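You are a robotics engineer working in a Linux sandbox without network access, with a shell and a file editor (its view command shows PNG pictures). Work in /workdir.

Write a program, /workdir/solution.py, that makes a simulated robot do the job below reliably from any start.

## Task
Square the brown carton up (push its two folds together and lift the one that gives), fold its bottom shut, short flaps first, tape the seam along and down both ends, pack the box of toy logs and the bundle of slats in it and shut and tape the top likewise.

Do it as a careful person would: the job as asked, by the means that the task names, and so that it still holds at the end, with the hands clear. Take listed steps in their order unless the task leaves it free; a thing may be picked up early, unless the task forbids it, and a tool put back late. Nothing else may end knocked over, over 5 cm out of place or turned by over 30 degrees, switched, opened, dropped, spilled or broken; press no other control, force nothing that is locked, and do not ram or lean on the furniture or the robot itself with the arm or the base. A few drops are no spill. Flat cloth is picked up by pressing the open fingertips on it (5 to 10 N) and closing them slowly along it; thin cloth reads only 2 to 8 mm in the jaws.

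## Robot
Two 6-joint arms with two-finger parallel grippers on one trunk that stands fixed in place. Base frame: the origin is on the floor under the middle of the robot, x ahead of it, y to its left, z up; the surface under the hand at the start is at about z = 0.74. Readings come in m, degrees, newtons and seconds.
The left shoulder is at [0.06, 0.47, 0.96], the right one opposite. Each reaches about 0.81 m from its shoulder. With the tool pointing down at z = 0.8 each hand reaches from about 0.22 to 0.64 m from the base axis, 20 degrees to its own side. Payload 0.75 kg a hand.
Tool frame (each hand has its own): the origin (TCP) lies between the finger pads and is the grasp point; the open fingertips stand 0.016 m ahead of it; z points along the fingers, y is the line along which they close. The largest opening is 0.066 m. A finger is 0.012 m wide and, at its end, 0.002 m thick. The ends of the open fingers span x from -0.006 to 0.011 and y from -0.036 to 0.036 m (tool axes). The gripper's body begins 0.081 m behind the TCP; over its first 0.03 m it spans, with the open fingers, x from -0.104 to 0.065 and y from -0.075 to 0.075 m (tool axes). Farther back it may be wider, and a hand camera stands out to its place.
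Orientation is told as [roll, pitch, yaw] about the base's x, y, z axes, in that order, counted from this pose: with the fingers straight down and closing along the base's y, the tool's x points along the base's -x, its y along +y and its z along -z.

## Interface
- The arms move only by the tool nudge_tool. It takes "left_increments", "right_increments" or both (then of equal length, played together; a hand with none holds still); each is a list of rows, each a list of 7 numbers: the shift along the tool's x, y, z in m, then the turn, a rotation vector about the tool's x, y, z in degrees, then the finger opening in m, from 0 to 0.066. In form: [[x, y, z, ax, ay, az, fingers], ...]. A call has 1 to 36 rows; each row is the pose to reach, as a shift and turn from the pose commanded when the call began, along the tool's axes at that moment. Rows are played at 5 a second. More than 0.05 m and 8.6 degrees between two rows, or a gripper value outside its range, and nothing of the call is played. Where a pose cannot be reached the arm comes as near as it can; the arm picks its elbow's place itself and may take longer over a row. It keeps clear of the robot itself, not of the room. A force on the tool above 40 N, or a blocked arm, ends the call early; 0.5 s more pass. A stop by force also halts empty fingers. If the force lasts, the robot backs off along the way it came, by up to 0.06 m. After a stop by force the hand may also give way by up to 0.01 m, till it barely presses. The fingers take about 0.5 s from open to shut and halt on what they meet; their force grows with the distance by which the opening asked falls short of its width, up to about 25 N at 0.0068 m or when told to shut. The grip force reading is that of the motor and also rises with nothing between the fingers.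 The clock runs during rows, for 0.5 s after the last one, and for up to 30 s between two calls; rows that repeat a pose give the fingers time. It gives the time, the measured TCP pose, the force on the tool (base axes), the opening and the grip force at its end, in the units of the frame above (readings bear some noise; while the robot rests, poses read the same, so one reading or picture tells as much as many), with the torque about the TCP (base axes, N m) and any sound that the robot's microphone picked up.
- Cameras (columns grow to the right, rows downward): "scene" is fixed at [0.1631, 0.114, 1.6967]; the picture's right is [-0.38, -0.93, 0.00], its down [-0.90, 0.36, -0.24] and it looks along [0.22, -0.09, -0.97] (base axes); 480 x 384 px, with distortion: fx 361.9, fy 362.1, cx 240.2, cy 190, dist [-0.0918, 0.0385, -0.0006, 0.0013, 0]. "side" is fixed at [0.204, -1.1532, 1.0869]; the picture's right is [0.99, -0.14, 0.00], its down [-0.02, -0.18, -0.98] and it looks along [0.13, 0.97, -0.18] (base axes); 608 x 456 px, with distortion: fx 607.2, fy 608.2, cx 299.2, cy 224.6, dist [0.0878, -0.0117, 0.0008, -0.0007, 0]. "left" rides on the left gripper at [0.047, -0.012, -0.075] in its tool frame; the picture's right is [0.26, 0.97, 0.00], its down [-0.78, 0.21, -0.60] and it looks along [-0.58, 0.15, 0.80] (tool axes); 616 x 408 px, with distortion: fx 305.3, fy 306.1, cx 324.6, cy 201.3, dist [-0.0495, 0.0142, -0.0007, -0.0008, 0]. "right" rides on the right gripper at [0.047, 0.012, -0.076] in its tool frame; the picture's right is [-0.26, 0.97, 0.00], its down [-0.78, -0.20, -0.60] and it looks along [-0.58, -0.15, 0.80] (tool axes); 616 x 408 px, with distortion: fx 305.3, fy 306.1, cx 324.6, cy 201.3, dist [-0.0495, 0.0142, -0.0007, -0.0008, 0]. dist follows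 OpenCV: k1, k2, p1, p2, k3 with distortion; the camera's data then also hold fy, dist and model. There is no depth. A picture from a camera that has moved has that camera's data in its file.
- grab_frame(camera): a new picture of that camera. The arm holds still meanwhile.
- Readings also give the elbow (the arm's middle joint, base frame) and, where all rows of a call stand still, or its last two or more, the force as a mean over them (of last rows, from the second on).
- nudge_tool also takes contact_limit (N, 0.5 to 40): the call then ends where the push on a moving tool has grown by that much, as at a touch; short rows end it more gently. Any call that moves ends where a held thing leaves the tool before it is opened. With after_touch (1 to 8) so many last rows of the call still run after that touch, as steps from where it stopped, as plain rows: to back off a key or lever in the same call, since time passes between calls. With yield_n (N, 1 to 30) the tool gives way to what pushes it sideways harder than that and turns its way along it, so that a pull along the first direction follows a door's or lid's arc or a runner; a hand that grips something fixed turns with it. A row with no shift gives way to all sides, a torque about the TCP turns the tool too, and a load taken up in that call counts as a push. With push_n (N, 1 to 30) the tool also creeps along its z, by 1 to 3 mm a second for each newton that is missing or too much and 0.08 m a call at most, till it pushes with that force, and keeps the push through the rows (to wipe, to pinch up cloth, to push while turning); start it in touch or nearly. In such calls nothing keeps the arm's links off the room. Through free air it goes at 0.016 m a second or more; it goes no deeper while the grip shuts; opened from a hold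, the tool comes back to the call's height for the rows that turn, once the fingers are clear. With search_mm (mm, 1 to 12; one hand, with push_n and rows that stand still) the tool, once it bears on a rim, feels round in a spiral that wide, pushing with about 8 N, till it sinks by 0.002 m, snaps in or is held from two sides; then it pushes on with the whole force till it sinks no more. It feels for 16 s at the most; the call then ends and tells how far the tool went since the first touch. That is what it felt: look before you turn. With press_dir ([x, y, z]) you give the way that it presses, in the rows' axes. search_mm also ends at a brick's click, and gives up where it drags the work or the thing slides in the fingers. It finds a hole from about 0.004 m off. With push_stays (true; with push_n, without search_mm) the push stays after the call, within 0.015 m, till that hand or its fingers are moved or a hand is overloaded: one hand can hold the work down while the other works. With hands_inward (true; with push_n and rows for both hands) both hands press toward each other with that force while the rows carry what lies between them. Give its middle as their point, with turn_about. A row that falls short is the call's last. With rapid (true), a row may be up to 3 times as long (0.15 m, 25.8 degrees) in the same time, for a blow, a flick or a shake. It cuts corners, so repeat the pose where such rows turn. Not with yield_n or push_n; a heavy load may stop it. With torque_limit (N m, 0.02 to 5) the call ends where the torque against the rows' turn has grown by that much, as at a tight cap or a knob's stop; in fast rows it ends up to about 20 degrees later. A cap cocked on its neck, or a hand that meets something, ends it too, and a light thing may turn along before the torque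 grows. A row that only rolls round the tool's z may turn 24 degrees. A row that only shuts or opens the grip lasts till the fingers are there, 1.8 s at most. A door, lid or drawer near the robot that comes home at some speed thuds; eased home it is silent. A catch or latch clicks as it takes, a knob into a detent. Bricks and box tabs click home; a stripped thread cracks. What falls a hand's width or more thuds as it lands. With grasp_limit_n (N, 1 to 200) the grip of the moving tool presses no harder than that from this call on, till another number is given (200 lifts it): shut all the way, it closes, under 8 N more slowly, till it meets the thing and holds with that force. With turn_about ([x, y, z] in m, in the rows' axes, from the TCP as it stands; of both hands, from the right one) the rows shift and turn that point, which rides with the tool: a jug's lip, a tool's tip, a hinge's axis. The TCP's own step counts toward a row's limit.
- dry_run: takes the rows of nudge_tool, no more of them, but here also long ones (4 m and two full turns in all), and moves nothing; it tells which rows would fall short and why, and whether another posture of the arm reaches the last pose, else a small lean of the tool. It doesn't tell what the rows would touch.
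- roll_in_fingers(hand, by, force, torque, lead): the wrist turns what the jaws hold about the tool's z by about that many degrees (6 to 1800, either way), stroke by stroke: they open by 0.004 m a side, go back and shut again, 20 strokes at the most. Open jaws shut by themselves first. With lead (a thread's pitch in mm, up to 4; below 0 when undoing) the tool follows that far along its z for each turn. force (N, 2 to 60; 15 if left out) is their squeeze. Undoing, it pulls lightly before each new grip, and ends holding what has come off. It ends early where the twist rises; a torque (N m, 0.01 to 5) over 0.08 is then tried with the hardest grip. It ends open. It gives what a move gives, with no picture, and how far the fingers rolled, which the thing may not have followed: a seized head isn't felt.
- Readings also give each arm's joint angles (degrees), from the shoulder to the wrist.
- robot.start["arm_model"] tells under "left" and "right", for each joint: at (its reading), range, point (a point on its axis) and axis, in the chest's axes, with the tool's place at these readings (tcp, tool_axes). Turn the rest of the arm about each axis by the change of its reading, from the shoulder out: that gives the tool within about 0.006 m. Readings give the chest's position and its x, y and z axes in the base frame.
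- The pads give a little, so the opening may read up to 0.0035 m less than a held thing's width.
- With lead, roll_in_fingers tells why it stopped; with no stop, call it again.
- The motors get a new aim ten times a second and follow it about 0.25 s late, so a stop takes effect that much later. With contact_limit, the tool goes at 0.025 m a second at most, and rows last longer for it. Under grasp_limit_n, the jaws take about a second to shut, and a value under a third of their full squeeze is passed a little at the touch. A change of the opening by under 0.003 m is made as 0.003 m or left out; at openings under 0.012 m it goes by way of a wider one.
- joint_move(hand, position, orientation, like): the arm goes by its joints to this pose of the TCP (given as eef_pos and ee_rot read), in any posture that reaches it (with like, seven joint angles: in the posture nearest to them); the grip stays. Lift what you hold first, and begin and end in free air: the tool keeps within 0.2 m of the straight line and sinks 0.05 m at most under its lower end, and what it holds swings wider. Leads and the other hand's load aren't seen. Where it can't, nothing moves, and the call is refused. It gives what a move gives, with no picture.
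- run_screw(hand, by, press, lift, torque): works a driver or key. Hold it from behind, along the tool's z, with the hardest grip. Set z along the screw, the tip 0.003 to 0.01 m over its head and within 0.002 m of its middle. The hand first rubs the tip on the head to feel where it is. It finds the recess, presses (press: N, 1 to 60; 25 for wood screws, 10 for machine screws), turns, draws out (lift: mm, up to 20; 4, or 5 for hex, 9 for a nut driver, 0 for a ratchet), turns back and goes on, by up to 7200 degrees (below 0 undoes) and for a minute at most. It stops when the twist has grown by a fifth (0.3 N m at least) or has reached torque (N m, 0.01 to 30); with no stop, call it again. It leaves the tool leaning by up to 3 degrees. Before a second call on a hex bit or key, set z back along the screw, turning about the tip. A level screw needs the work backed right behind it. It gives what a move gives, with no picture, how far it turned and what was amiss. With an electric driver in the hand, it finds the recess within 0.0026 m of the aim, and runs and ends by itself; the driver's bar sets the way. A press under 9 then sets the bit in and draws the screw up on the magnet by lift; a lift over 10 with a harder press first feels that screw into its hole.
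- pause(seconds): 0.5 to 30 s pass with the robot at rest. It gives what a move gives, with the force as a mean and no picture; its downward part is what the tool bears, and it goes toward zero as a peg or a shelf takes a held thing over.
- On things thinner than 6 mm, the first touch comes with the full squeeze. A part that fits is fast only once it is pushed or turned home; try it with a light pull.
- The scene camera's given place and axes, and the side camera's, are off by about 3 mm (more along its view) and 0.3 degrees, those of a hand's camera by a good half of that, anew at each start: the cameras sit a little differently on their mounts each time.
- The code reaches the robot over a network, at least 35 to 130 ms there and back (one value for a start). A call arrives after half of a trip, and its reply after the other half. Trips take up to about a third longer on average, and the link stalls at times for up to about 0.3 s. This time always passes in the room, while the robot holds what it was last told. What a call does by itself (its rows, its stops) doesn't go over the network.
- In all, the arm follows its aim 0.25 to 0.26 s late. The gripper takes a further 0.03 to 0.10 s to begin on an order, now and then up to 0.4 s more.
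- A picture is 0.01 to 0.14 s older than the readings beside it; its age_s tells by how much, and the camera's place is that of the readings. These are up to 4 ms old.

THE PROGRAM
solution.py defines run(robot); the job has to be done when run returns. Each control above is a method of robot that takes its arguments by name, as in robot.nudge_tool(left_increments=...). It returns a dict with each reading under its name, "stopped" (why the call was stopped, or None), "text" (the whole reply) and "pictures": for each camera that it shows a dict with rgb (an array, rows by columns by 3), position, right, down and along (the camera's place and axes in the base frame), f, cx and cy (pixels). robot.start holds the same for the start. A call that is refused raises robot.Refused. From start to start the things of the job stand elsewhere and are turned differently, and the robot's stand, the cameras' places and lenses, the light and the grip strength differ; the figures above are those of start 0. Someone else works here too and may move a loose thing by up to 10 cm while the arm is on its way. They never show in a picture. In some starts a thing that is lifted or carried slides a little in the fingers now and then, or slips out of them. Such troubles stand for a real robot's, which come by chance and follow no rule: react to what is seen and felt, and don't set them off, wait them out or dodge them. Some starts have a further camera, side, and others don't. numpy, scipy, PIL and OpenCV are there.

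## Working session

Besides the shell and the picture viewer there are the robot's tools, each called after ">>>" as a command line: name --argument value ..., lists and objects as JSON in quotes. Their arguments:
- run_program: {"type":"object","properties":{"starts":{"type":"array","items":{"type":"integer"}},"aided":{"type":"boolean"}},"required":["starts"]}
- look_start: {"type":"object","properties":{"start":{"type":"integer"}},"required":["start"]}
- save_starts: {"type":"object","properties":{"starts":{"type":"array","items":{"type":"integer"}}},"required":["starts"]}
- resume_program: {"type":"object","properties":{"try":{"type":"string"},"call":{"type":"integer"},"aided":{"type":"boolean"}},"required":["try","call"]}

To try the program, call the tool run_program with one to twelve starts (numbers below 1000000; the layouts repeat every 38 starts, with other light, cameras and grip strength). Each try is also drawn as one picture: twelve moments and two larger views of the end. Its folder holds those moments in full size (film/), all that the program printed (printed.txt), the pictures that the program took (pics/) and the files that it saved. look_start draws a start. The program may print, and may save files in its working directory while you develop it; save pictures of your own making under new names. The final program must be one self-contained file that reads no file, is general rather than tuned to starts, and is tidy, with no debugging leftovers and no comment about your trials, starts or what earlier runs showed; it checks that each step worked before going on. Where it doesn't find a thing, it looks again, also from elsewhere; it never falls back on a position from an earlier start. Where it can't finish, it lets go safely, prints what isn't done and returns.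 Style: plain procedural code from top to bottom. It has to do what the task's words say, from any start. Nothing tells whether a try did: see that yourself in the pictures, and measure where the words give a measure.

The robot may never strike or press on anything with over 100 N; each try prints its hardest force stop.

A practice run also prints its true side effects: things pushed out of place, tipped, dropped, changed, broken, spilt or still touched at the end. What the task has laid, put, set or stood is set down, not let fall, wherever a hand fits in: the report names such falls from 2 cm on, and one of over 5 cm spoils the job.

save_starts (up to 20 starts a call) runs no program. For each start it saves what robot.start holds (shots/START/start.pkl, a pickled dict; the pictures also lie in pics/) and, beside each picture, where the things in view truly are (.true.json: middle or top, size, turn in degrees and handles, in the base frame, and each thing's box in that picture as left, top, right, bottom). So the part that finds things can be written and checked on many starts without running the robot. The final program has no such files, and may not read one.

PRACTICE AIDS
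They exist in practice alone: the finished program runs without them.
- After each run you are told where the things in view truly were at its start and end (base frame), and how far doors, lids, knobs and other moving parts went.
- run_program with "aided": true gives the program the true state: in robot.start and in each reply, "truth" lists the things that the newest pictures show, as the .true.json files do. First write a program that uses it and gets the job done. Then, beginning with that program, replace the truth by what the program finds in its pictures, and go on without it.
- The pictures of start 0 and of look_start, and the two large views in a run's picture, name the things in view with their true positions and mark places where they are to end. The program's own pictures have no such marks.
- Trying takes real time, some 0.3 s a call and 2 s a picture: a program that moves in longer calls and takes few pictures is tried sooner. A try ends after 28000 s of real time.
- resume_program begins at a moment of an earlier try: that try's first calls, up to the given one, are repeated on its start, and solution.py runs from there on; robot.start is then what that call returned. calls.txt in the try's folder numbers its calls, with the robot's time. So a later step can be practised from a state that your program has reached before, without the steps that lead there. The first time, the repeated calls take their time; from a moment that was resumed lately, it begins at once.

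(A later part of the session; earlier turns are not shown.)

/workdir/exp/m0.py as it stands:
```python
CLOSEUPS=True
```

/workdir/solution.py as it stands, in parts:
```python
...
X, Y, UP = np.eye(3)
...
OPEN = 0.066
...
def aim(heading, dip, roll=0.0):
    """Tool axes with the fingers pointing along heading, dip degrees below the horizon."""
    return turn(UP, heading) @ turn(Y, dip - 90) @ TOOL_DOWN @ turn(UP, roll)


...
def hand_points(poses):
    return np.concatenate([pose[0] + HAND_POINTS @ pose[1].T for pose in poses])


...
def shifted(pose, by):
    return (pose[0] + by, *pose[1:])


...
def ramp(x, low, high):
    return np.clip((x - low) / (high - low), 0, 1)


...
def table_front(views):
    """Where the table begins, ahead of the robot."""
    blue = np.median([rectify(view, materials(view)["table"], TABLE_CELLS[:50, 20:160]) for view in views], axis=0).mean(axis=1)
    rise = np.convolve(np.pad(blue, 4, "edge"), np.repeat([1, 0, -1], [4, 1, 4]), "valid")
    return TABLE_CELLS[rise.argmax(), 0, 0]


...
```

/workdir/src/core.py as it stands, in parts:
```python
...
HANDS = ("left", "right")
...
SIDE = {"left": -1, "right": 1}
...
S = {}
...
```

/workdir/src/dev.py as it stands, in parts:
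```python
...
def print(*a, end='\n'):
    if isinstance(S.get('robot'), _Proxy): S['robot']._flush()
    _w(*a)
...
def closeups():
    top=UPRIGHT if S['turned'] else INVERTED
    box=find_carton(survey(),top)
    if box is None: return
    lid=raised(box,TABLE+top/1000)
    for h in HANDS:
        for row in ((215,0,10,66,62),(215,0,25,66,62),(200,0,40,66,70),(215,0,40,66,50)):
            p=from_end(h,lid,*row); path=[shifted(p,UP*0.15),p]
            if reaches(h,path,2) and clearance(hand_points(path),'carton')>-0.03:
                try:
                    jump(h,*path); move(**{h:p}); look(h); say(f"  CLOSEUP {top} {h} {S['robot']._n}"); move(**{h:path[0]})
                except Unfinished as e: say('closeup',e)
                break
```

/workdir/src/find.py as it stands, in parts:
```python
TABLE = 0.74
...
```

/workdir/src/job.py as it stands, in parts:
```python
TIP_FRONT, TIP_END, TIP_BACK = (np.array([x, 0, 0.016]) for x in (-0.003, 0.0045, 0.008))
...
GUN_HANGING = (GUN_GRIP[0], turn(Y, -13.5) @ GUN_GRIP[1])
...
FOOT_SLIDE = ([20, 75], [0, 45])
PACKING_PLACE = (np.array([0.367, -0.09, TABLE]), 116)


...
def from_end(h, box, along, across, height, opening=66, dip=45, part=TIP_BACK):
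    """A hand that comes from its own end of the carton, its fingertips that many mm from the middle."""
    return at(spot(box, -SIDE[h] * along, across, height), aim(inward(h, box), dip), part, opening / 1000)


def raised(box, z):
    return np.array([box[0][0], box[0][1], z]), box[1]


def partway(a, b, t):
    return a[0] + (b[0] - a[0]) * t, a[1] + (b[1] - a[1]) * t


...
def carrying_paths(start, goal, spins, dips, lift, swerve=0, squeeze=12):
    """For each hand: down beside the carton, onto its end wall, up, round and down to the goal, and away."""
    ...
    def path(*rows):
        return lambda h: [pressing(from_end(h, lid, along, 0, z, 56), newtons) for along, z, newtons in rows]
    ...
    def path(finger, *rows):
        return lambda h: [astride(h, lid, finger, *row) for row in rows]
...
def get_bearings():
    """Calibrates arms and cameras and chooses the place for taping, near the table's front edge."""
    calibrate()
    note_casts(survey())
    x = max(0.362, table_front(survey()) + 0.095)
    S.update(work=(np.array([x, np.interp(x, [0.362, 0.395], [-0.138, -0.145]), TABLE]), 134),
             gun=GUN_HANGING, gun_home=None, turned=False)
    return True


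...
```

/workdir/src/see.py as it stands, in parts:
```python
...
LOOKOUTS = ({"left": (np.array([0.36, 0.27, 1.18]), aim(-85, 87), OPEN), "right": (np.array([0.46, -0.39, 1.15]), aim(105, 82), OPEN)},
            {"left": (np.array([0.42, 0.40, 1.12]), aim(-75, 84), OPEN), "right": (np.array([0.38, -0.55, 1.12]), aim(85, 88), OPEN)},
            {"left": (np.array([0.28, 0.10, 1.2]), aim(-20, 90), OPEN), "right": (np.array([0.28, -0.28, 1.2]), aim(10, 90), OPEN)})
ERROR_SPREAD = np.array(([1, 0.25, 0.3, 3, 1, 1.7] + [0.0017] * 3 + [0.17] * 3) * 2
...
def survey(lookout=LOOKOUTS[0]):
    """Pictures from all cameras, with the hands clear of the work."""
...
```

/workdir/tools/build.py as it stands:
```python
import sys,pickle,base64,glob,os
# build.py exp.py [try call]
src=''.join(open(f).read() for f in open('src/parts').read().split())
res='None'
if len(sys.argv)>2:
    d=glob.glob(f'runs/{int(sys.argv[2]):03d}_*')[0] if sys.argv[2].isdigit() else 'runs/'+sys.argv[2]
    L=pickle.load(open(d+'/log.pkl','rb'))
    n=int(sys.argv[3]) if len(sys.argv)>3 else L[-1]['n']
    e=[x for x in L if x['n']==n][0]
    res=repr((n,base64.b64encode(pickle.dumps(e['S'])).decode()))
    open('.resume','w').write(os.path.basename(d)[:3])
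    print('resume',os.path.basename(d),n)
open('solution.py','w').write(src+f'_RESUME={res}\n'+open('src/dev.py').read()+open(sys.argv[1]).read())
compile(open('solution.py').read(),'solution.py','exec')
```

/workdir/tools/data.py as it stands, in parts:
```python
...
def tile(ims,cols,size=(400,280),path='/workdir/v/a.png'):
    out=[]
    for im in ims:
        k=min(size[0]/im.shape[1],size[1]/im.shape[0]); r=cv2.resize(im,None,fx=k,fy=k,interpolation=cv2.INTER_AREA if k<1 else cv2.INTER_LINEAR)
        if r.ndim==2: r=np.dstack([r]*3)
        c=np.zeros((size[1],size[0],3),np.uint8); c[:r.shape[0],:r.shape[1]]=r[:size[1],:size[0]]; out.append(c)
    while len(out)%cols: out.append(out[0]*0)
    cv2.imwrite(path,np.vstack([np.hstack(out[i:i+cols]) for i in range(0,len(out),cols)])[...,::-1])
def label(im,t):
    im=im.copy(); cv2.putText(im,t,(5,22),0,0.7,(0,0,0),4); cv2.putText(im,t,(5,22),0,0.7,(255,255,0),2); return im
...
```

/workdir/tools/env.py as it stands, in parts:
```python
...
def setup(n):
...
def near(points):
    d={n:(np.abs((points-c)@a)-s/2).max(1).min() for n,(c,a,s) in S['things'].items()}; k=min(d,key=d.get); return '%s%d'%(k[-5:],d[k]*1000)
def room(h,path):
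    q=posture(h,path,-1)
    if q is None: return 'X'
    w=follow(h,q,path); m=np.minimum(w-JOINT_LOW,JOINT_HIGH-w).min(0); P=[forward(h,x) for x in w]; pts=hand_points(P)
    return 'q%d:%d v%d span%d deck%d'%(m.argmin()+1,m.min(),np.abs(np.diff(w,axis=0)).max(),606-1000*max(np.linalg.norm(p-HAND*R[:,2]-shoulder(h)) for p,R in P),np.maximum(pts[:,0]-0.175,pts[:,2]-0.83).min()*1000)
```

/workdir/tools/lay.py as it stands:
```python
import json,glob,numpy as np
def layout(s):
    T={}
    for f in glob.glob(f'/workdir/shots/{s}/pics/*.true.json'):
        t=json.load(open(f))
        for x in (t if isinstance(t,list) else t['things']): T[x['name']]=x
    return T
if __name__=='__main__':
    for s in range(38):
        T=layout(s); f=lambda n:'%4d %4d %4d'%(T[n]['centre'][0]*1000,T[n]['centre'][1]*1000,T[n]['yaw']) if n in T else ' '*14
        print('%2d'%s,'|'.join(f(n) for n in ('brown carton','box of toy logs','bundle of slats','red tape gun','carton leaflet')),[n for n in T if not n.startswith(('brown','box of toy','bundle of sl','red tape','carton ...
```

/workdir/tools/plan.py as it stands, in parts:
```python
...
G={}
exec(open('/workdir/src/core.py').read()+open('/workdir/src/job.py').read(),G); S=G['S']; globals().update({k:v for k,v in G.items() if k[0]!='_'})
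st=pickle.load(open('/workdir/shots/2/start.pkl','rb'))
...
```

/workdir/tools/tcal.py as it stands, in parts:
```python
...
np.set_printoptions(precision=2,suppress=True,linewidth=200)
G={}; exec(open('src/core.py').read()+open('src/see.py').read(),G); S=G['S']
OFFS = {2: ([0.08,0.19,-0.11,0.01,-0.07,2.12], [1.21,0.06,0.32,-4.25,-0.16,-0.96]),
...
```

```bash
cd /workdir && grep -n "C\[\|==\|!!\|DONE" runs/067_start32/log.txt | sed -n 20,70p | cut -c1-150; cat > /tmp/t1.py <<'EOF'
import sys; sys.path.insert(0,'/workdir/tools')
from env import *
setup(32)
S['work']=(np.array([0.395,-0.145,TABLE]),134)
for x,y,hd in ((0.367,-0.09,116),(0.385,-0.09,116),(0.4,-0.09,116),(0.4,-0.08,114),(0.4,-0.1,116),(0.41,-0.08,112),(0.42,-0.08,110)):
    o=f'{x} {y} {hd}: '; box=(np.array([x,y,TABLE]),hd); lid=raised(box,TABLE+.092)
    P=carrying_paths(raised(S['work'],TABLE+.111),raised(box,TABLE+.054),(182,-2),(-40,40),TABLE+.195,-6); o+=' turn '+' '.join(room(h,P[h]).split(' deck')[0] for h in HANDS)
    way_in = [from_end("left", box, along, 0, z, 0, 59, TIP_END) for along, z in ((110, 215), (30, 205), (-24, 140), (-24, 36))]
    o+=' | in '+room('left',way_in).split(' deck')[0]
    def pose(h, angle, radius=56, newtons=0):
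        sin, cos = np.sin(np.radians(angle)), np.cos(np.radians(angle))
        return from_end(h, lid, 0, -SIDE[h] * (72 + radius * sin - 5 * cos), radius * cos + 4 * sin, 0, 56, TIP_END)
    o+=' | splay '+' '.join(room(h,[from_end(h, lid, 150, -SIDE[h] * 50, 150, 0, 56), pose(h, -20, 110), pose(h, 45)]).split(' deck')[0] for h in HANDS)
    print(o)
EOF
python3 /tmp/t1.py
```

```text
94:  pic 110 roller [-120   -1  -44] read [-119    0  -41] lean -45 pry 1 piv -0 bt=-1 lw=92 | C[ 388 -149  856] y134
96:  pic 112 roller [-113   -2   14] read [-108    2   19] lean -32 pry 2 piv 1 bt=-1 lw=92 | C[ 387 -149  856] y134
99:  pic 115 roller [ 0 -4 14] read [-3  7 13] lean -11 pry -0 piv 3 bt=-1 lw=92 | C[ 387 -149  856] y134
103:  pic 119 roller [97 -2 14] read [93  6 13] lean -12 pry -1 piv 2 bt=-1 lw=92 | C[ 390 -151  856] y134
106:  pic 122 roller [125  -9  -8] read [117   0  -2] lean 63 pry -1 piv 2 lw=92 | C[ 390 -151  856] y134
109:  pic 126 roller [121 -10 -56] read [111   0 -48] lean 62 pry -2 piv 2 lw=92 | C[ 391 -151  856] y134
111:  pic 128 roller [120 -14 -61] read [107   1 -48] lean 60 pry -4 piv 4 lw=92 | C[ 391 -152  856] y134
113:  pic 130 roller [129 -13 -47] read [110   1 -42] lean 25 pry -4 piv 4 lw=92 | C[ 391 -152  856] y134
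115:  pic 132 roller [156 -16  51] read [139  -1  51] lean 11 pry -4 piv 4 lw=92 | C[ 391 -152  856] y134
127:     ft=1 lw=92 | C[ 392 -148  856] y134
128:== turn_over
134:     ft=1 lw=92 | C[ 392 -148  856] y134
139:  pic 158 turned bt=1 ft=1 lw=92 | C[370 -96 922] y117
147:== splay_flaps
151:     bt=1 ft=1 lw=92 | C[365 -90 787] y119
159:     bt=-17 ft=-16 lw=92 | C[366 -88 787] y117
160:== pack
167:  pic 193 over box bt=-17 ft=-16 lw=92 | C[366 -89 787] y117
173:     bt=-17 ft=-16 lw=92 | C[366 -88 787] y117
174:== pack
181:  pic 213 over box bt=-17 ft=-16 lw=92 | C[366 -88 787] y117
187:     bt=-17 ft=-16 lw=92 | C[366 -88 787] y117
188:== slide_to_work
193:     bt=-17 ft=-16 lw=92 | C[366 -88 787] y117
197:  pic 230 turned bt=-17 ft=-16 lw=92 | C[ 394 -147  788] y135
204:     bt=-17 ft=-16 | C[ 394 -147  787] y135
205:== close_side
209:     bt=-17 ft=-16 lw=92 | C[ 394 -147  787] y135
212:  pic 246 short bt=-17 ft=-16 lt=97 rt=96 lw=92 | C[ 393 -147  787] y135
217:  pic 251 rolled bt=60 ft=59 lt=97 rt=97 lw=92 | C[ 392 -147  787] y135
219:  pic 253 out bt=66 ft=59 lt=97 rt=89 lw=92 | C[ 392 -147  787] y135
222:  pic 256 out bt=90 ft=62 lt=90 rt=90 lw=92 | C[ 390 -143  787] y135
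224:  pic 258 down bt=90 ft=90 lt=90 rt=90 lw=92 | C[ 390 -143  787] y135
230:     bt=90 ft=90 lt=90 rt=90 lw=92 | C[ 390 -145  787] y135
240:  pic 277 roller [-146   -2  -43] read [-145   -1  -43] lean -48 pry -0 piv 0 bt=90 ft=90 lt=90 rt=90 lw=92 | C[ 391 -146  787] y135
243:  pic 281 roller [-122   -1  -47] read [-120   -1  -42] lean -45 pry 2 piv -0 bt=90 ft=90 lt=90 rt=90 lw=92 | C[ 392 -146  787] y135
245:  pic 283 roller [-115    0   11] read [-107    1   19] lean -32 pry 3 piv 0 bt=90 ft=90 lt=90 rt=90 lw=92 | C[ 392 -146  787] y135
248:  pic 286 roller [ 0  0 16] read [-5 10 14] lean -11 pry -1 piv 3 bt=90 ft=90 lt=90 rt=90 lw=92 | C[ 392 -146  787] y135
252:  pic 290 roller [97  0 15] read [92  8 14] lean -12 pry -1 piv 2 bt=90 ft=90 lt=90 rt=90 lw=92 | C[ 390 -146  787] y135
255:  pic 293 roller [126 -13  -9] read [118  -1  -2] lean 63 pry -2 piv 3 bt=90 ft=90 lt=90 rt=90 lw=92 | C[ 390 -147  787] y135
258:  pic 297 roller [123 -11 -57] read [114   1 -49] lean 62 pry -2 piv 3 bt=90 ft=90 lt=90 rt=90 lw=92 | C[ 391 -147  787] y135
260:  pic 299 roller [124 -14 -67] read [106   1 -48] lean 58 pry -6 piv 3 bt=90 ft=90 lt=90 rt=90 lw=92 | C[ 392 -147  787] y135
262:  pic 301 roller [133 -14 -48] read [110   1 -41] lean 24 pry -6 piv 4 bt=90 ft=90 lt=90 rt=90 lw=92 | C[ 392 -147  787] y135
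264:  pic 303 roller [157  -2  49] read [138   0  51] lean 10 pry -5 piv -0 bt=90 ft=90 lt=90 rt=90 lw=92 | C[ 392 -147  787] y135
276:     bt=90 ft=90 lt=90 rt=90 | C[ 391 -145  787] y136
277:DONE
0.367 -0.09 116:  turn q2:34 v9 span169 q5:7 v6 span20 | in q2:13 v5 span40 | splay q2:25 v6 span58 q5:42 v5 span155
0.385 -0.09 116:  turn q2:34 v9 span169 q5:7 v6 span20 | in q2:11 v5 span31 | splay q2:22 v6 span46 q5:40 v5 span142
0.4 -0.09 116:  turn q2:33 v9 span169 q5:7 v6 span20 | in q2:9 v5 span23 | splay q2:19 v7 span36 q5:39 v5 span130
0.4 -0.08 114:  turn q2:34 v9 span169 q5:7 v6 span20 | in q2:11 v5 span31 | splay q2:20 v6 span38 q5:41 v5 span128
0.4 -0.1 116:  turn q2:32 v9 span169 q5:7 v6 span20 | in q2:6 v6 span15 | splay q2:17 v8 span29 q5:39 v5 span133
0.41 -0.08 112:  turn q2:33 v9 span169 q5:7 v6 span20 | in q2:10 v5 span25 | splay q2:16 v7 span26 q5:42 v5 span124
0.42 -0.08 110:  turn q2:32 v9 span169 q5:7 v6 span20 | in q2:8 v6 span19 | splay q2:12 v7 span14 q5:43 v5 span120
```

```bash
cd /workdir && python3 - <<'EOF'
import re
s=open('src/job.py').read()
s=s.replace('''PACKING_PLACE = (np.array([0.367, -0.09, TABLE]), 116)
''','''TAPING_PLACES = ((np.array([0.362, -0.138, TABLE]), 134), (np.array([0.395, -0.145, TABLE]), 134))
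PACKING_PLACES = ((np.array([0.367, -0.09, TABLE]), 116), (np.array([0.4, -0.08, TABLE]), 114))
''')
s=s.replace('''    """Calibrates arms and cameras and chooses the place for taping, near the table's front edge."""''','''    """Calibrates arms and cameras and chooses the places for taping and packing, as near as the table's edge allows."""''')
s=s.replace('''    x = max(0.362, table_front(survey()) + 0.095)
    S.update(work=(np.array([x, np.interp(x, [0.362, 0.395], [-0.138, -0.145]), TABLE]), 134),
             gun=GUN_HANGING, gun_home=None, turned=False)''','''    far = ramp(table_front(survey()), 0.265, 0.3)
    S.update(work=partway(*TAPING_PLACES, far), packing=partway(*PACKING_PLACES, far), gun=GUN_HANGING, gun_home=None, turned=False)''')
s=re.sub(r'PACKING_PLACE\b','S["packing"]',s)
open('src/job.py','w').write(s)
s=open('src/see.py').read()
s=s.replace('(np.array([0.28, 0.10, 1.2]), aim(-20, 90), OPEN), "right": (np.array([0.28, -0.28, 1.2]), aim(10, 90), OPEN)','(np.array([0.3, 0.14, 1.15]), aim(-25, 85), OPEN), "right": (np.array([0.28, -0.28, 1.18]), aim(10, 88), OPEN)')
open('src/see.py','w').write(s)
s=open('src/dev.py').read()
s=s.replace("for row in ((215,0,10,66,62),(215,0,25,66,62),(200,0,40,66,70),(215,0,40,66,50)):\n            p=from_end(h,lid,*row); path=[shifted(p,UP*0.15),p]","for row in ((215,0,10,66,62),(200,0,10,66,72),(190,0,20,66,80),(180,0,20,66,86)):\n            p=from_end(h,lid,*row); path=[shifted(p,UP*0.08),p]")
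open('src/dev.py','w').write(s)
EOF
cat > /tmp/t1.py <<'EOF'
import sys; sys.path.insert(0,'/workdir/tools')
from env import *
setup(2)
for top in (162,92):
    lid=raised(S['work'],TABLE+top/1000)
    for h in HANDS:
        for row in ((215,0,10,66,62),(200,0,10,66,72),(190,0,20,66,80),(180,0,20,66,86)):
            p=from_end(h,lid,*row); print(top,h,row,room(h,[shifted(p,UP*.08),p]),near(hand_points([p])))
for L in LOOKOUTS: print([ room(h,[L[h],L[h]]) for h in HANDS])
EOF
python3 /tmp/t1.py; grep -n 'S\["packing"\]' src/job.py | wc -l; python3 tools/build.py exp/m0.py; python3 -m pyflakes solution.py 2>&1 | head
```

```text
162 left (215, 0, 10, 66, 62) q2:55 v3 span150 deck84  logs164
162 left (200, 0, 10, 66, 72) q2:49 v2 span105 deck83  logs170
162 left (190, 0, 20, 66, 80) q5:42 v3 span67 deck93  logs181
162 left (180, 0, 20, 66, 86) q5:31 v3 span40 deck92  logs191
162 right (215, 0, 10, 66, 62) q5:15 v4 span31 deck280  roll116
162 right (200, 0, 10, 66, 72) q5:23 v3 span48 deck254  roll115
162 right (190, 0, 20, 66, 80) q5:27 v3 span56 deck235  roll125
162 right (180, 0, 20, 66, 86) q5:31 v3 span65 deck220  roll124
92 left (215, 0, 10, 66, 62) q2:48 v3 span180 deck15  logs159
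92 left (200, 0, 10, 66, 72) q2:43 v3 span135 deck26  logs146
92 left (190, 0, 20, 66, 80) q2:39 v3 span96 deck33  logs161
92 left (180, 0, 20, 66, 86) q2:33 v3 span68 deck40  logs165
92 right (215, 0, 10, 66, 62) q2:26 v2 span55 deck280  roll46
92 right (200, 0, 10, 66, 72) q2:32 v3 span74 deck254  roll45
92 right (190, 0, 20, 66, 80) q2:36 v3 span85 deck235  roll55
92 right (180, 0, 20, 66, 86) q2:39 v3 span95 deck220  roll54
['q5:11 v0 span57 deck333', 'q5:11 v0 span41 deck303']
['q5:24 v0 span99 deck273', 'q5:22 v0 span117 deck273']
['q5:18 v0 span53 deck303', 'q5:13 v0 span98 deck333']
5
python3.13: No module named pyflakes
```

>>> run_program --starts '[2,32]' --aided true

```text
start 2: the program ran to its end; ended at 636 s after 289 calls; force stops 0; side effects: none; picture: runs/081_start2/film.png
truly, at the start (base frame, m): brown carton middle [0.437, -0.01, 0.742], turned -90.0 degrees; box of toy logs middle [0.446, 0.238, 0.761], turned 2.0 degrees; brown carton inside top [0.397, -0.01, 0.813], turned -90.0 degrees; bundle of slats middle [0.542, 0.18, 0.755], turned 0.0 degrees; brown carton front bottom flap middle [0.356, -0.01, 0.742], turned to 0.0 degrees (shut 90.0, open 0.0); brown carton left bottom flap middle [0.36, 0.025, 0.748], turned to 0.0 degrees (shut 90.0, open 0.0); brown carton back bottom flap middle [0.356, -0.15, 0.751], turned to 0.0 degrees (shut 90.0, open 0.0); brown carton left wall middle [0.437, 0.025, 0.748], turned to 2.0 degrees (shut 90.0, open 0.0); brown carton back wall middle [0.437, -0.15, 0.751], turned to 178.0 degrees (shut 90.0, open 0.0); brown carton left top flap middle [0.514, 0.025, 0.748], turned to 0.0 degrees (shut 90.0, open 0.0); brown carton front top flap middle [0.518, -0.01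, 0.742], turned to 0.0 degrees (shut 90.0, open 0.0); brown carton back top flap middle [0.518, -0.15, 0.751], turned to 0.0 degrees (shut 90.0, open 0.0); red tape gun middle [0.456, -0.364, 0.769], turned 0.0 degrees; carton leaflet middle [0.741, -0.08, 0.873], turned -90.0 degrees
truly, at the end (base frame, m): brown carton middle [0.409, -0.085, 0.787], turned -45.0 degrees; box of toy logs middle [0.369, -0.148, 0.768], turned -46.0 degrees; brown carton inside top [0.358, -0.135, 0.748], turned -45.0 degrees; bundle of slats middle [0.366, -0.149, 0.804], turned -45.0 degrees; brown carton right top flap middle [0.408, -0.184, 0.829], turned to 89.9 degrees (shut 90.0, open 0.0); red tape gun middle [0.456, -0.369, 0.769], turned 0.0 degrees; brown carton right wall middle [0.432, -0.21, 0.787], turned to 91.3 degrees (shut 90.0, open 0.0); brown carton back top flap middle [0.33, -0.158, 0.833], turned to 90.0 degrees (shut 90.0, open 0.0); brown carton front top flap middle [0.384, -0.11, 0.833], turned to 90.2 degrees (shut 90.0, open 0.0); brown carton back wall middle [0.305, -0.183, 0.787], turned to 88.7 degrees (shut 90.0, open 0.0)
truly, parts that move: brown carton front bottom flap turns from 90 (shut) to 0 (open) degrees: 0 at the start, -1 to 90.4 on the way, 90 at the end; brown carton left bottom flap turns from 90 (shut) to 0 (open) degrees: 0 at the start, 0 to 124.7 on the way, 89.7 at the end; brown carton back bottom flap turns from 90 (shut) to 0 (open) degrees: 0 at the start, -1.3 to 90.3 on the way, 90 at the end; brown carton left wall turns from 90 (shut) to 0 (open) degrees: 2 at the start, 2 to 135 on the way, 91.3 at the end; brown carton back wall turns from 90 (shut) to 0 (open) degrees: 178 at the start, 45 to 178 on the way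, 88.7 at the end; brown carton left top flap turns from 90 (shut) to 0 (open) degrees: 0 at the start, 0 to 96.8 on the way, 89.9 at the end; brown carton front top flap turns from 90 (shut) to 0 (open) degrees: 0 at the start, -36.4 to 90.3 on the way, 90.2 at the end; brown carton back top flap turns from 90 (shut) to 0 (open) degrees: 0 at the start, -39.4 to 90.4 on the way, 90 at the end

start 32: the program ran to its end; ended at 386 s after 230 calls; force stops 0; side effects: none; picture: runs/081_start32/film.png
truly, at the start (base frame, m): box of toy logs middle [0.397, 0.136, 0.761], turned 109.0 degrees; brown carton inside top [0.447, -0.077, 0.813], turned -92.0 degrees; bundle of slats middle [0.575, 0.123, 0.755], turned -20.0 degrees; packing scale tare button middle [0.385, 0.741, 0.899], slid to -0.0 (shut 0.0, open 0.002); packing scale middle [0.33, 0.827, 0.889], turned 0.0 degrees; notepad middle [0.1, 0.827, 0.884], turned 2.0 degrees; brown carton back bottom flap middle [0.4, -0.216, 0.751], turned to 0.0 degrees (shut 90.0, open 0.0); brown carton front bottom flap middle [0.405, -0.076, 0.742], turned to 0.0 degrees (shut 90.0, open 0.0); brown carton left bottom flap middle [0.41, -0.041, 0.748], turned to 0.0 degrees (shut 90.0, open 0.0); brown carton right bottom flap middle [0.403, -0.251, 0.744], turned to -0.0 degrees (shut 90.0, open 0.0); brown carton back wall middle [0.482, -0.218, 0.751], turned to 178.0 degrees (shut 90.0, open 0.0); brown carton left wall middle [0.487, -0.043, 0.748], turned to 2.0 degrees (shut 90.0, open 0.0); brown carton right wall middle [0.481, -0.254, 0.744], turned to 2.0 degrees (shut 90.0, open 0.0); brown carton back top flap middle [0.563, -0.221, 0.751], turned to 0.0 degrees (shut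 90.0, open 0.0); right finishing bench drawer middle [0.079, 0.814, 0.759], slid to 0.0 (shut 0.0, open 0.385); brown carton front top flap middle [0.568, -0.081, 0.742], turned to 0.0 degrees (shut 90.0, open 0.0)
truly, at the end (base frame, m): brown carton middle [0.34, -0.188, 0.856], turned -43.0 degrees; box of toy logs middle [0.397, 0.136, 0.761], turned 109.0 degrees; brown carton inside top [0.389, -0.136, 0.896], turned -43.0 degrees; bundle of slats middle [0.575, 0.123, 0.755], turned -20.0 degrees; brown carton left bottom flap middle [0.32, -0.072, 0.934], turned to 0.0 degrees (shut 90.0, open 0.0); brown carton front bottom flap middle [0.34, -0.188, 0.938], turned to 0.3 degrees (shut 90.0, open 0.0); brown carton left wall middle [0.32, -0.072, 0.856], turned to 78.9 degrees (shut 90.0, open 0.0); brown carton back bottom flap middle [0.456, -0.103, 0.938], turned to 0.0 degrees (shut 90.0, open 0.0); brown carton right bottom flap middle [0.476, -0.219, 0.934], turned to 0.2 degrees (shut 90.0, open 0.0); brown carton back wall middle [0.456, -0.103, 0.856], turned to 101.1 degrees (shut 90.0, open 0.0); brown carton left top flap middle [0.32, -0.072, 0.779], turned to 0.0 degrees (shut 90.0, open 0.0); brown carton front top flap middle [0.341, -0.188, 0.775], turned to 0.7 degrees (shut 90.0, open 0.0); brown carton right wall middle [0.476, -0.219, 0.856], turned to 78.9 degrees (shut 90.0, open 0.0); brown carton back top flap middle [0.456, -0.103, 0.775], turned to -0.6 degrees (shut 90.0, open 0.0); brown carton right top flap middle [0.476, -0.219, 0.779], turned to -0.0 degrees (shut 90.0, open 0.0); red tape gun middle [0.563, -0.412, 0.769], turned -1.0 degrees
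truly, parts that move: packing scale tare button slides from 0 (shut) to 2 (open) mm: -0 at the start, -0 to -0 on the way, -0 at the end; brown carton back bottom flap turns from 90 (shut) to 0 (open) degrees: 0 at the start, 0 to 0 on the way, 0 at the end; brown carton front bottom flap turns from 90 (shut) to 0 (open) degrees: 0 at the start, 0 to 0.3 on the way, 0.3 at the end; brown carton left bottom flap turns from 90 (shut) to 0 (open) degrees: 0 at the start, 0 to 0 on the way, 0 at the end; brown carton right bottom flap turns from 90 (shut) to 0 (open) degrees: -0 at the start, -0 to 0.2 on the way, 0.2 at the end; brown carton back wall turns from 90 (shut) to 0 (open) degrees: 178 at the start, 45 to 178 on the way, 101.1 at the end; brown carton left wall turns from 90 (shut) to 0 (open) degrees: 2 at the start, 2 to 135 on the way, 78.9 at the end; brown carton right wall turns from 90 (shut) to 0 (open) degrees: 2 at the start, 2 to 135 on the way, 78.9 at the end
```

```bash
cd /workdir; grep -v '^#' runs/081_start32/log.txt | cut -c1-220 | head -70; echo; grep -v '^#' runs/081_start2/log.txt | cut -c1-220
```

```text
== get_bearings
cal 0.15 36 work [ 395 -145  740] [ 1.6 -0.3  0.  -3.4 -1.   0.6] [ 0.1 -0.1 -0.3 -0.9  0.8  0.9]
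== square_up
  FIND carton162 pics 24-26 [80/16/49 56/26/46 89/4/17] 1.9s -> None || bb=0 rb=-0 | C[ 484 -148  746] y88 logs[397 136 761 109   0] slats[575 123 755 -20   0] gun[ 563 -412  769   -1    0]
  FIND carton0 pics 24-26 [95/0/0 94/0/2 90/0/0] 0.4s -> [486 -81] y88 w1 f[] err[ 0 -3] 0.1 || bb=0 rb=-0 | C[ 484 -148  746] y88
  FIND logs pics 24-26 [89/1/0 83/4/0 90/3/0] -> [398 134] y-71 err[ 1 -2] -0.3
  FIND slats pics 24-26 [87/0/0 84/1/0 88/0/0] -> [576 120] y-20 err[ 1 -3] 0.2
  FIND gun pics 24-26 [82/2/0 79/4/0 94/0/0] -> [ 469 -432] y0 err[-1 -3] 1.2
-- open_tube
Trouble: the folds of the carton don't give
-- let_go
== square_up
  FIND carton162 pics 42-44 [79/17/49 56/26/46 92/4/17] 1.8s -> None || bb=0 rb=-0 | C[ 480 -149  746] y88 leaflet[844 -60 873 -89   0]
  FIND carton0 pics 42-44 [94/0/1 94/0/2 96/0/0] 0.3s -> [482 -82] y88 w1 f[] err[ 0 -3] -0.5 || bb=0 rb=-0 | C[ 480 -149  746] y88
  FIND logs pics 42-44 [88/2/0 82/5/0 91/2/0] -> [398 135] y-71 err[ 1 -1] 0.1
  FIND slats pics 42-44 [87/0/0 82/1/0 89/0/0] -> [576 120] y-19 err[ 1 -3] 0.5
  FIND gun pics 42-44 [82/2/0 80/4/0 98/0/0] -> [ 469 -431] y-0 err[-1 -2] 0.7
-- open_tube
Trouble: the folds of the carton don't give
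-- let_go
== square_up
  FIND carton162 pics 60-62 [79/17/49 56/27/45 91/4/15] 1.7s -> None || bb=0 rb=0 | C[ 475 -149  746] y87
  FIND carton0 pics 60-62 [95/0/0 95/0/1 93/0/0] 0.3s -> [478 -83] y87 w1 f[] err[ 0 -4] 0.1 || bb=0 rb=0 | C[ 475 -149  746] y87
  FIND logs pics 60-62 [89/1/0 83/4/0 90/3/0] -> [398 134] y-71 err[ 1 -2] -0.4
  FIND slats pics 60-62 [86/0/0 82/1/0 88/0/0] -> [577 120] y-20 err[ 2 -3] -0.0
  FIND gun pics 60-62 [82/2/0 79/4/0 97/0/0] -> [ 468 -432] y0 err[-2 -3] 1.0
-- open_tube
Trouble: the folds of the carton don't give
-- let_go
== square_up
  FIND carton162 pics 78-80 [78/17/49 55/28/45 92/4/18] 1.7s -> None || bb=0 rb=0 | C[ 471 -150  746] y87
  FIND carton0 pics 78-80 [95/0/0 94/0/2 94/0/0] 0.3s -> [474 -84] y87 w1 f[] err[-1 -3] -0.5 || bb=0 rb=0 | C[ 471 -150  746] y87
  FIND logs pics 78-80 [89/1/0 83/4/0 90/4/0] -> [398 134] y-71 err[ 1 -2] -0.4
  FIND slats pics 78-80 [87/0/0 80/2/0 88/0/0] -> [576 120] y-20 err[ 1 -3] 0.0
  FIND gun pics 78-80 [82/2/0 80/4/0 98/0/0] -> [ 469 -431] y-0 err[-1 -2] 0.7
-- open_tube
Trouble: the folds of the carton don't give
-- let_go
== square_up
  FIND carton162 pics 96-98 [77/18/50 55/29/45 91/4/21] 1.6s -> None || bb=0 rb=0 | C[ 466 -152  746] y87
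  FIND carton0 pics 96-98 [95/0/0 94/0/2 93/0/0] 0.3s -> [470 -86] y86 w1 f[] err[-1 -4] -0.3 || bb=0 rb=0 | C[ 466 -152  746] y87
  FIND logs pics 96-98 [89/1/0 82/5/0 90/3/0] -> [398 134] y-71 err[ 1 -2] -0.4
  FIND slats pics 96-98 [87/0/0 82/1/0 87/1/0] -> [577 120] y-20 err[ 2 -3] 0.3
  FIND gun pics 96-98 [43/1/0 51/1/0 46/1/0] -> None
  FIND gun pics 101-103 [82/2/0 79/3/0 67/2/0] -> [ 468 -431] y-0 err[-2 -2] 0.6
-- open_tube
Trouble: the folds of the carton don't give
-- let_go
== square_up
  FIND carton162 pics 119-121 [76/18/49 54/31/45 91/4/25] 1.7s -> None || bb=0 rb=0 | C[ 460 -153  746] y85
  FIND carton0 pics 119-121 [95/0/0 94/0/1 93/0/0] 0.3s -> [464 -86] y85 w2 f[] err[-1 -3] -1.0 || bb=0 rb=0 | C[ 460 -153  746] y85
  FIND logs pics 119-121 [88/2/0 83/5/0 90/3/0] -> [398 135] y-71 err[ 1 -1] -0.1
  FIND slats pics 119-121 [87/0/0 81/1/0 88/1/0] -> [577 120] y-20 err[ 2 -3] 0.1
  FIND gun pics 119-121 [82/2/0 79/4/0 96/0/0] -> [ 469 -431] y-0 err[-1 -2] 1.0
-- open_tube
== square_up
  FIND carton162 pics 137-139 [99/0/41 94/0/36 88/0/41] 1.5s -> None || bb=0 rb=0 | C[ 463 -120  813] y85
  FIND carton0 pics 137-139 [94/0/0 92/1/3 85/0/9] 0.4s -> [ 461 -114] y84 w83 f[] err[-3 -3] -1.3 || bb=0 rb=0 | C[ 463 -120  813] y85
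  FIND logs pics 137-139 [88/2/0 83/3/0 40/0/0] -> [398 135] y-71 err[ 1 -1] -0.3
  FIND slats pics 137-139 [88/0/0 81/1/0 54/0/0] -> [576 119] y-20 err[ 1 -4] 0.1
  FIND gun pics 137-139 [43/1/0 50/1/0 43/2/0] -> None
  FIND gun pics 142-144 [82/2/0 40/1/0 67/2/0] -> [ 468 -431] y-0 err[-2 -2] 0.9
-- carry
== square_up
  FIND carton162 pics 161-163 [84/2/0 94/1/4 95/1/5] 1.7s -> [ 395 -148] y137 w82 f[ 2 -2  2] err[-3 -2] -0.0 || bb=0 fb=0 lb=0 rb=0 ft=1 lw=79 | C[ 398 -146  856] y137
== close_side 162
  FIND carton162 pics 165-167 [84/2/0 94/1/4 95/1/5] 1.9s -> [ 396 -148] y137 w81 f[ 2 -2  2] err[-2 -3] 0.0 || bb=0 fb=0 lb=0 rb=0 ft=1 lw=79 | C[ 398 -146  856] y137
  FIND gun pics 169-171 [82/3/0 43/3/0 94/0/0] -> [ 468 -429] y-1 err[-2  0] 0.3
-- fold_short_flaps
Trouble: the right hand can't reach [ 0.517 -0.261  1.029] and go on from there

== get_bearings
cal 0.14 36 work [ 362 -138  740] [ 0.1  0.2 -0.  -0.   0.1  2.2] [ 1.4  0.2  0.3 -4.2 -0.2 -0.8]
== square_up
  FIND carton162 pics 23-25 [94/3/50 79/16/54 72/17/44] 1.6s -> None || logs[446 238 761   2   0] slats[542 180 755   0   0] gun[ 456 -364  769    0    0] leaflet[741 -80 873 -90   0]
  FIND carton0 pics 23-25 [97/0/0 97/0/0 97/0/0] 0.4s -> [435 -11] y90 w-0 f[] err[-2 -1] -0.1 ||
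  FIND logs pics 23-25 [86/1/0 87/2/0 73/3/0] -> [444 237] y1 err[-2 -1] -0.9
  FIND slats pics 23-25 [93/0/0 91/0/0 83/2/0] -> [540 180] y-0 err[-2  0] -0.0
  FIND gun pics 23-25 [80/4/0 81/2/0 80/3/0] -> [ 357 -377] y-1 err[-5  5] -1.2
-- open_tube
== square_up
  FIND carton162 pics 41-43 [99/0/45 98/0/41 98/0/18] 1.6s -> None || bb=0 lb=0 rb=-0 lw=84 | C[443 -60 814] y89 gun[ 457 -368  769   -1    0]
  FIND carton0 pics 41-43 [96/0/0 95/1/6 92/2/0] 0.4s -> [442 -52] y89 w85 f[] err[-1  0] -0.8 || bb=0 lb=0 rb=-0 lw=84 | C[443 -60 814] y89
  FIND logs pics 41-43 [86/1/0 86/2/0 54/0/0] -> [445 237] y1 err[-1 -1] -0.7
  FIND slats pics 41-43 [94/0/0 91/0/0 43/1/0] -> [541 179] y-0 err[-1 -1] -0.3
  FIND gun pics 41-43 [80/3/0 85/2/0 79/3/0] -> [ 359 -380] y-2 err[-4  3] -0.9
-- carry
== square_up
  FIND carton162 pics 58-60 [92/1/0 93/1/0 89/2/0] 1.5s -> [ 356 -140] y136 w81 f[0 2 1] err[-4  1] -0.5 || bb=0 fb=1 lb=0 rb=-0 | C[ 360 -140  856] y137
== close_side 162
  FIND carton162 pics 58-60 [92/1/0 93/1/0 89/2/0] 1.6s -> [ 356 -140] y136 w81 f[0 2 1] err[-4  1] -0.5 || bb=0 fb=1 lb=0 rb=-0 | C[ 360 -140  856] y137
  FIND gun pics 58-60 [76/2/0 43/1/0 80/2/0] -> [ 358 -378] y-2 err[-5  5] -1.4
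-- fold_short_flaps
-- fold_long_flaps
  FIND carton162 pics 80-81 [87/1/0 90/0/1] 1.1s -> [ 350 -132] y136 w91 f[89 87 92] err[-6  0] 0.2 || bt=4 ft=-1 lw=91 | C[ 356 -132  856] y136
-- take_gun
  FIND gun pics 84-85 [83/6/0 80/5/0] -> [ 359 -383] y-1 err[-4  0] 0.4
-- tape_seam
  GRIP pic 92 [33  2 -7] [-0.   0.3 -0.4] true: pry -0.3 piv -1.2 roller err [1 2 4] bt=3 lw=91 | C[ 355 -132  856] y136 gun[ 554 -321 1066  135   91]
  GRIP pic 95 [31  1 -9] [-0.   0.4 -1.5] true: pry -1.0 piv -1.1 roller err [3 5 6] bt=3 lw=91 | C[ 355 -132  856] y136 gun[ 557 -328  918  135   91]
  GRIP pic 111 [32  0 -7] [0.  1.4 0.7] true: pry 0.1 piv -1.7 roller err [0 3 6] bt=1 ft=2 lw=91 | C[ 354 -135  856] y136 gun[ 542 -312 1107  135   91]
-- lay_gun_down
  FIND carton162 pics 119-121 [96/1/0 94/0/3 91/1/1] 1.7s -> [ 348 -133] y137 w91 f[91 87 91] err[-5  0] 0.5 || | C[ 354 -132  856] y136 gun[ 456 -372  769   -2    0]
  CLOSEUP 162 left 124
  CLOSEUP 162 right 128
== close_side 162
  FIND carton162 pics 132-134 [96/1/0 94/0/3 91/1/1] 1.6s -> [ 348 -133] y137 w91 f[89 87 91] err[-5  0] 0.4 || | C[ 354 -132  856] y136
== turn_over
  FIND carton162 pics 132-134 [96/1/0 94/0/3 91/1/1] 1.6s -> [ 348 -133] y137 w91 f[89 87 91] err[-5  0] 0.4 || | C[ 354 -132  856] y136
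-- carry
== turn_over
  FIND carton92 pics 151-153 [94/0/0 93/1/4 94/1/0] 1.5s -> [356 -93] y117 w89 f[2 1 1] || bt=1 ft=1
== splay_flaps
  FIND carton92 pics 151-153 [94/0/0 93/1/4 94/1/0] 1.4s -> [356 -93] y117 w89 f[2 1 1] || bt=1 ft=1
== splay_flaps
  FIND carton92 pics 165-167 [94/0/0 91/1/3 94/1/0] 1.7s -> [353 -95] y116 w88 f[-17 -15   0] || bt=-17 ft=-15
== pack box of toy logs 8
  FIND carton92 pics 165-167 [94/0/0 91/1/3 94/1/0] 1.6s -> [353 -95] y116 w88 f[-17 -15   0] || bt=-17 ft=-15
  INSIDE logs pics 165-167 [0. 0. 0.] False
  FIND logs pics 165-167 [86/1/0 86/2/0 72/2/0] -> [445 237] y1 err[-1 -1] -0.5
  FIND slats pics 165-167 [92/0/0 91/1/0 86/0/0] -> [539 180] y-0 err[-3  0] -0.2
  FIND logs pics 170-171 [87/0/0 88/1/0] -> [444 237] y2 err[-2 -1] -0.4
== pack box of toy logs 8
  FIND carton92 pics 180-182 [82/1/0 84/1/3 90/1/0] 1.7s -> [350 -94] y116 w89 f[-17 -14   0] || bt=-17 ft=-15 logs[ 361 -112  768  -64    0]
  INSIDE logs pics 180-182 [66. 58. 41.] True
== pack bundle of slats 50
  FIND carton92 pics 180-182 [82/1/0 84/1/3 90/1/0] 1.6s -> [350 -94] y116 w89 f[-17 -14   0] || bt=-17 ft=-15
  INSIDE slats pics 180-182 [ 0. 10.  0.] False
  FIND slats pics 180-182 [92/0/0 92/0/0 83/3/0] -> [539 180] y0 err[-3  0] 0.2
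  FIND slats pics 185-186 [98/0/0 83/0/0] -> [541 179] y-0 err[-1 -1] -0.4
== pack bundle of slats 50
  FIND carton92 pics 195-197 [80/0/0 83/1/3 89/1/0] 1.6s -> [350 -94] y116 w88 f[-18 -14   1] || bt=-17 ft=-15 slats[ 359 -112  804  -63    0]
  INSIDE slats pics 195-197 [65. 50. 36.] True
== close_side 92
  FIND carton92 pics 195-197 [80/0/0 83/1/3 89/1/0] 1.7s -> [350 -94] y116 w88 f[-18 -14   1] || bt=-17 ft=-15
-- slide
-- carry
== close_side 92
  FIND carton92 pics 213-215 [82/0/0 85/1/3 85/1/4] 1.6s -> [ 357 -137] y135 w88 f[-15 -15   0] err[-6  0] -0.0 || bt=-17 ft=-15 | C[ 363 -137  788] y135 logs[ 374 -151  768  -46    0] slats[ 372 -151  804  -45    0]
  FIND gun pics 213-215 [80/3/0 53/1/0 77/1/0] -> [ 358 -382] y-3 err[-4  4] -1.3
-- fold_short_flaps
-- fold_long_flaps
  FIND carton92 pics 235-236 [86/0/0 92/0/0] 1.1s -> [ 354 -132] y134 w89 f[90 91 92] err[-4  2] -0.3 || bt=90 ft=90 lt=90 rt=90 lw=91 | C[ 358 -134  787] y135 logs[ 369 -148  768  -46    0] slats[ 367 -148  804  -46    
-- take_gun
  FIND gun pics 239-240 [82/6/0 79/5/0] -> [ 358 -386] y-2 err[-4  0] 0.2
-- tape_seam
  GRIP pic 247 [33  1 -9] [-0.   0.9 -0.1] true: pry 0.0 piv -1.0 roller err [2 2 5] bt=90 ft=90 lt=90 rt=90 lw=91 | C[ 358 -135  787] y135 gun[ 550 -331  996  135   90]
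  GRIP pic 250 [ 30   1 -10] [-0.   0.9 -0.9] true: pry -0.5 piv -1.3 roller err [5 3 6] bt=90 ft=90 lt=90 rt=90 lw=91 | C[ 358 -135  787] y135 gun[ 553 -335  851  133   91]
  GRIP pic 266 [31  1 -5] [0.  3.9 0.6] true: pry -0.4 piv -3.9 roller err [ 2  3 10] bt=90 ft=90 lt=90 rt=90 lw=91 | C[ 358 -135  787] y134 gun[ 538 -321 1037  133   91]
-- lay_gun_down
  FIND carton92 pics 274-276 [96/0/0 93/1/6 91/0/0] 1.7s -> [ 352 -133] y135 w88 f[87 90 91] err[-5  1] 0.8 || bt=90 ft=90 rt=90 | C[ 357 -134  787] y135 gun[ 456 -369  769    0    0]
  CLOSEUP 92 left 279
  CLOSEUP 92 right 283
== close_side 92
  FIND carton92 pics 287-289 [96/0/0 94/1/6 91/1/0] 1.7s -> [ 352 -134] y135 w88 f[89 89 91] err[-5  0] 0.2 || bt=90 ft=90 rt=90 | C[ 357 -134  787] y135
The carton is packed, shut and taped.
```

```bash
cd /workdir && python3 - <<'EOF'
import sys; sys.path.insert(0,'tools')
from data import *
d='runs/081_start2/'
ims=[label(cv2.imread(glob.glob(d+f'p{n:04d}_*.png')[0])[...,::-1],str(n)) for n in (124,128,279,283)]
tile(ims,2,(740,490))
EOF
grep -n "" runs/081_start32/log.txt | sed -n '8,26p' | cut -c1-260;  grep -v '^#' runs/081_start32/log.txt | cut -c1-220 | tail -n +70 | head -20
```

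```text
8:#12 t20 | l [361 269 1182] e[1 -1 2] a0.3 F[0 0 -4] w66.0
9:#13 t22 | r [299 -369 1040] e[1 0 0] a0.9 F[7 -3 0] w66.0
10:#15 t26 | r [343 -287 1028] e[2 1 -1] a0.4 F[4 7 0] w66.0
11:#17 t29 | r [339 -180 926] e[-1 2 6] a1.0 F[-1 0 3] w66.0
12:#19 t32 | r [418 -142 1164] e[-1 -3 6] a0.9 F[-8 -8 -9] w66.0
13:#21 t35 | r [457 -392 1152] e[0 1 0] a0.3 F[-12 -1 -8] w66.0
14:#22 t37 | l [361 269 1184] e[1 -1 4] a0.9 F[-2 0 -1] w66.0
15:#23 t38 | r [460 -391 1151] e[0 -1 1] a0.3 F[3 0 5] w66.0
16:cal 0.15 36 work [ 395 -145  740] [ 1.6 -0.3  0.  -3.4 -1.   0.6] [ 0.1 -0.1 -0.3 -0.9  0.8  0.9]
17:== square_up
18:  FIND carton162 pics 24-26 [80/16/49 56/26/46 89/4/17] 1.9s -> None || bb=0 rb=-0 | C[ 484 -148  746] y88 logs[397 136 761 109   0] slats[575 123 755 -20   0] gun[ 563 -412  769   -1    0]
19:  FIND carton0 pics 24-26 [95/0/0 94/0/2 90/0/0] 0.4s -> [486 -81] y88 w1 f[] err[ 0 -3] 0.1 || bb=0 rb=-0 | C[ 484 -148  746] y88
20:  FIND logs pics 24-26 [89/1/0 83/4/0 90/3/0] -> [398 134] y-71 err[ 1 -2] -0.3
21:  FIND slats pics 24-26 [87/0/0 84/1/0 88/0/0] -> [576 120] y-20 err[ 1 -3] 0.2
22:  FIND gun pics 24-26 [82/2/0 79/4/0 94/0/0] -> [ 469 -432] y0 err[-1 -3] 1.2
23:-- open_tube
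24:#27 t44 | l [489 42 856] e[-1 0 -1] a0.3 F[-10  9  0] w55.8
25:#28 t47 | r [478 -346 860] e[0 -1 1] a0.3 F[2 0 4] w56.0
26:#32 t49 | l [488 42 774] e[-2 0 -3] a0.2 F[3 -2 3] w55.8 | r [477 -346 778] e[0 -1 -1] a0.2 F[2 0 2] w56.0
Trouble: the right hand can't reach [ 0.517 -0.261  1.029] and go on from there
-- let_go
== close_side 162
  FIND carton162 pics 177-179 [84/2/0 94/1/4 95/1/5] 1.9s -> [ 396 -148] y137 w81 f[ 1 -2  3] err[-2 -3] 0.4 || bb=0 fb=0 lb=0 rb=0 ft=1 | C[ 398 -146  856] y137
  FIND gun pics 177-179 [81/3/0 44/3/0 96/0/0] -> [ 467 -431] y0 err[-3 -2] 1.0
-- fold_short_flaps
Trouble: the right hand can't reach [ 0.518 -0.26   1.029] and go on from there
-- let_go
== close_side 162
  FIND carton162 pics 185-187 [84/2/0 94/1/4 95/1/6] 1.9s -> [ 396 -148] y137 w81 f[ 1 -2  2] err[-2 -2] 0.2 || bb=0 fb=0 lb=0 rb=0 ft=1 | C[ 398 -146  856] y137
  FIND gun pics 185-187 [82/2/0 43/3/0 97/0/0] -> [ 468 -431] y-0 err[-2 -2] 0.8
-- fold_short_flaps
Trouble: the right hand can't reach [ 0.517 -0.26   1.029] and go on from there
-- let_go
== close_side 162
  FIND carton162 pics 193-195 [84/2/0 94/1/4 96/1/5] 1.8s -> [ 396 -148] y137 w82 f[ 1 -2  2] err[-2 -2] -0.1 || bb=0 fb=0 lb=0 rb=0 ft=1 | C[ 398 -146  856] y137
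  FIND gun pics 193-195 [82/2/0 43/3/0 96/0/0] -> [ 468 -431] y-0 err[-2 -2] 0.8
-- fold_short_flaps
Trouble: the right hand can't reach [ 0.517 -0.261  1.029] and go on from there
-- let_go
```

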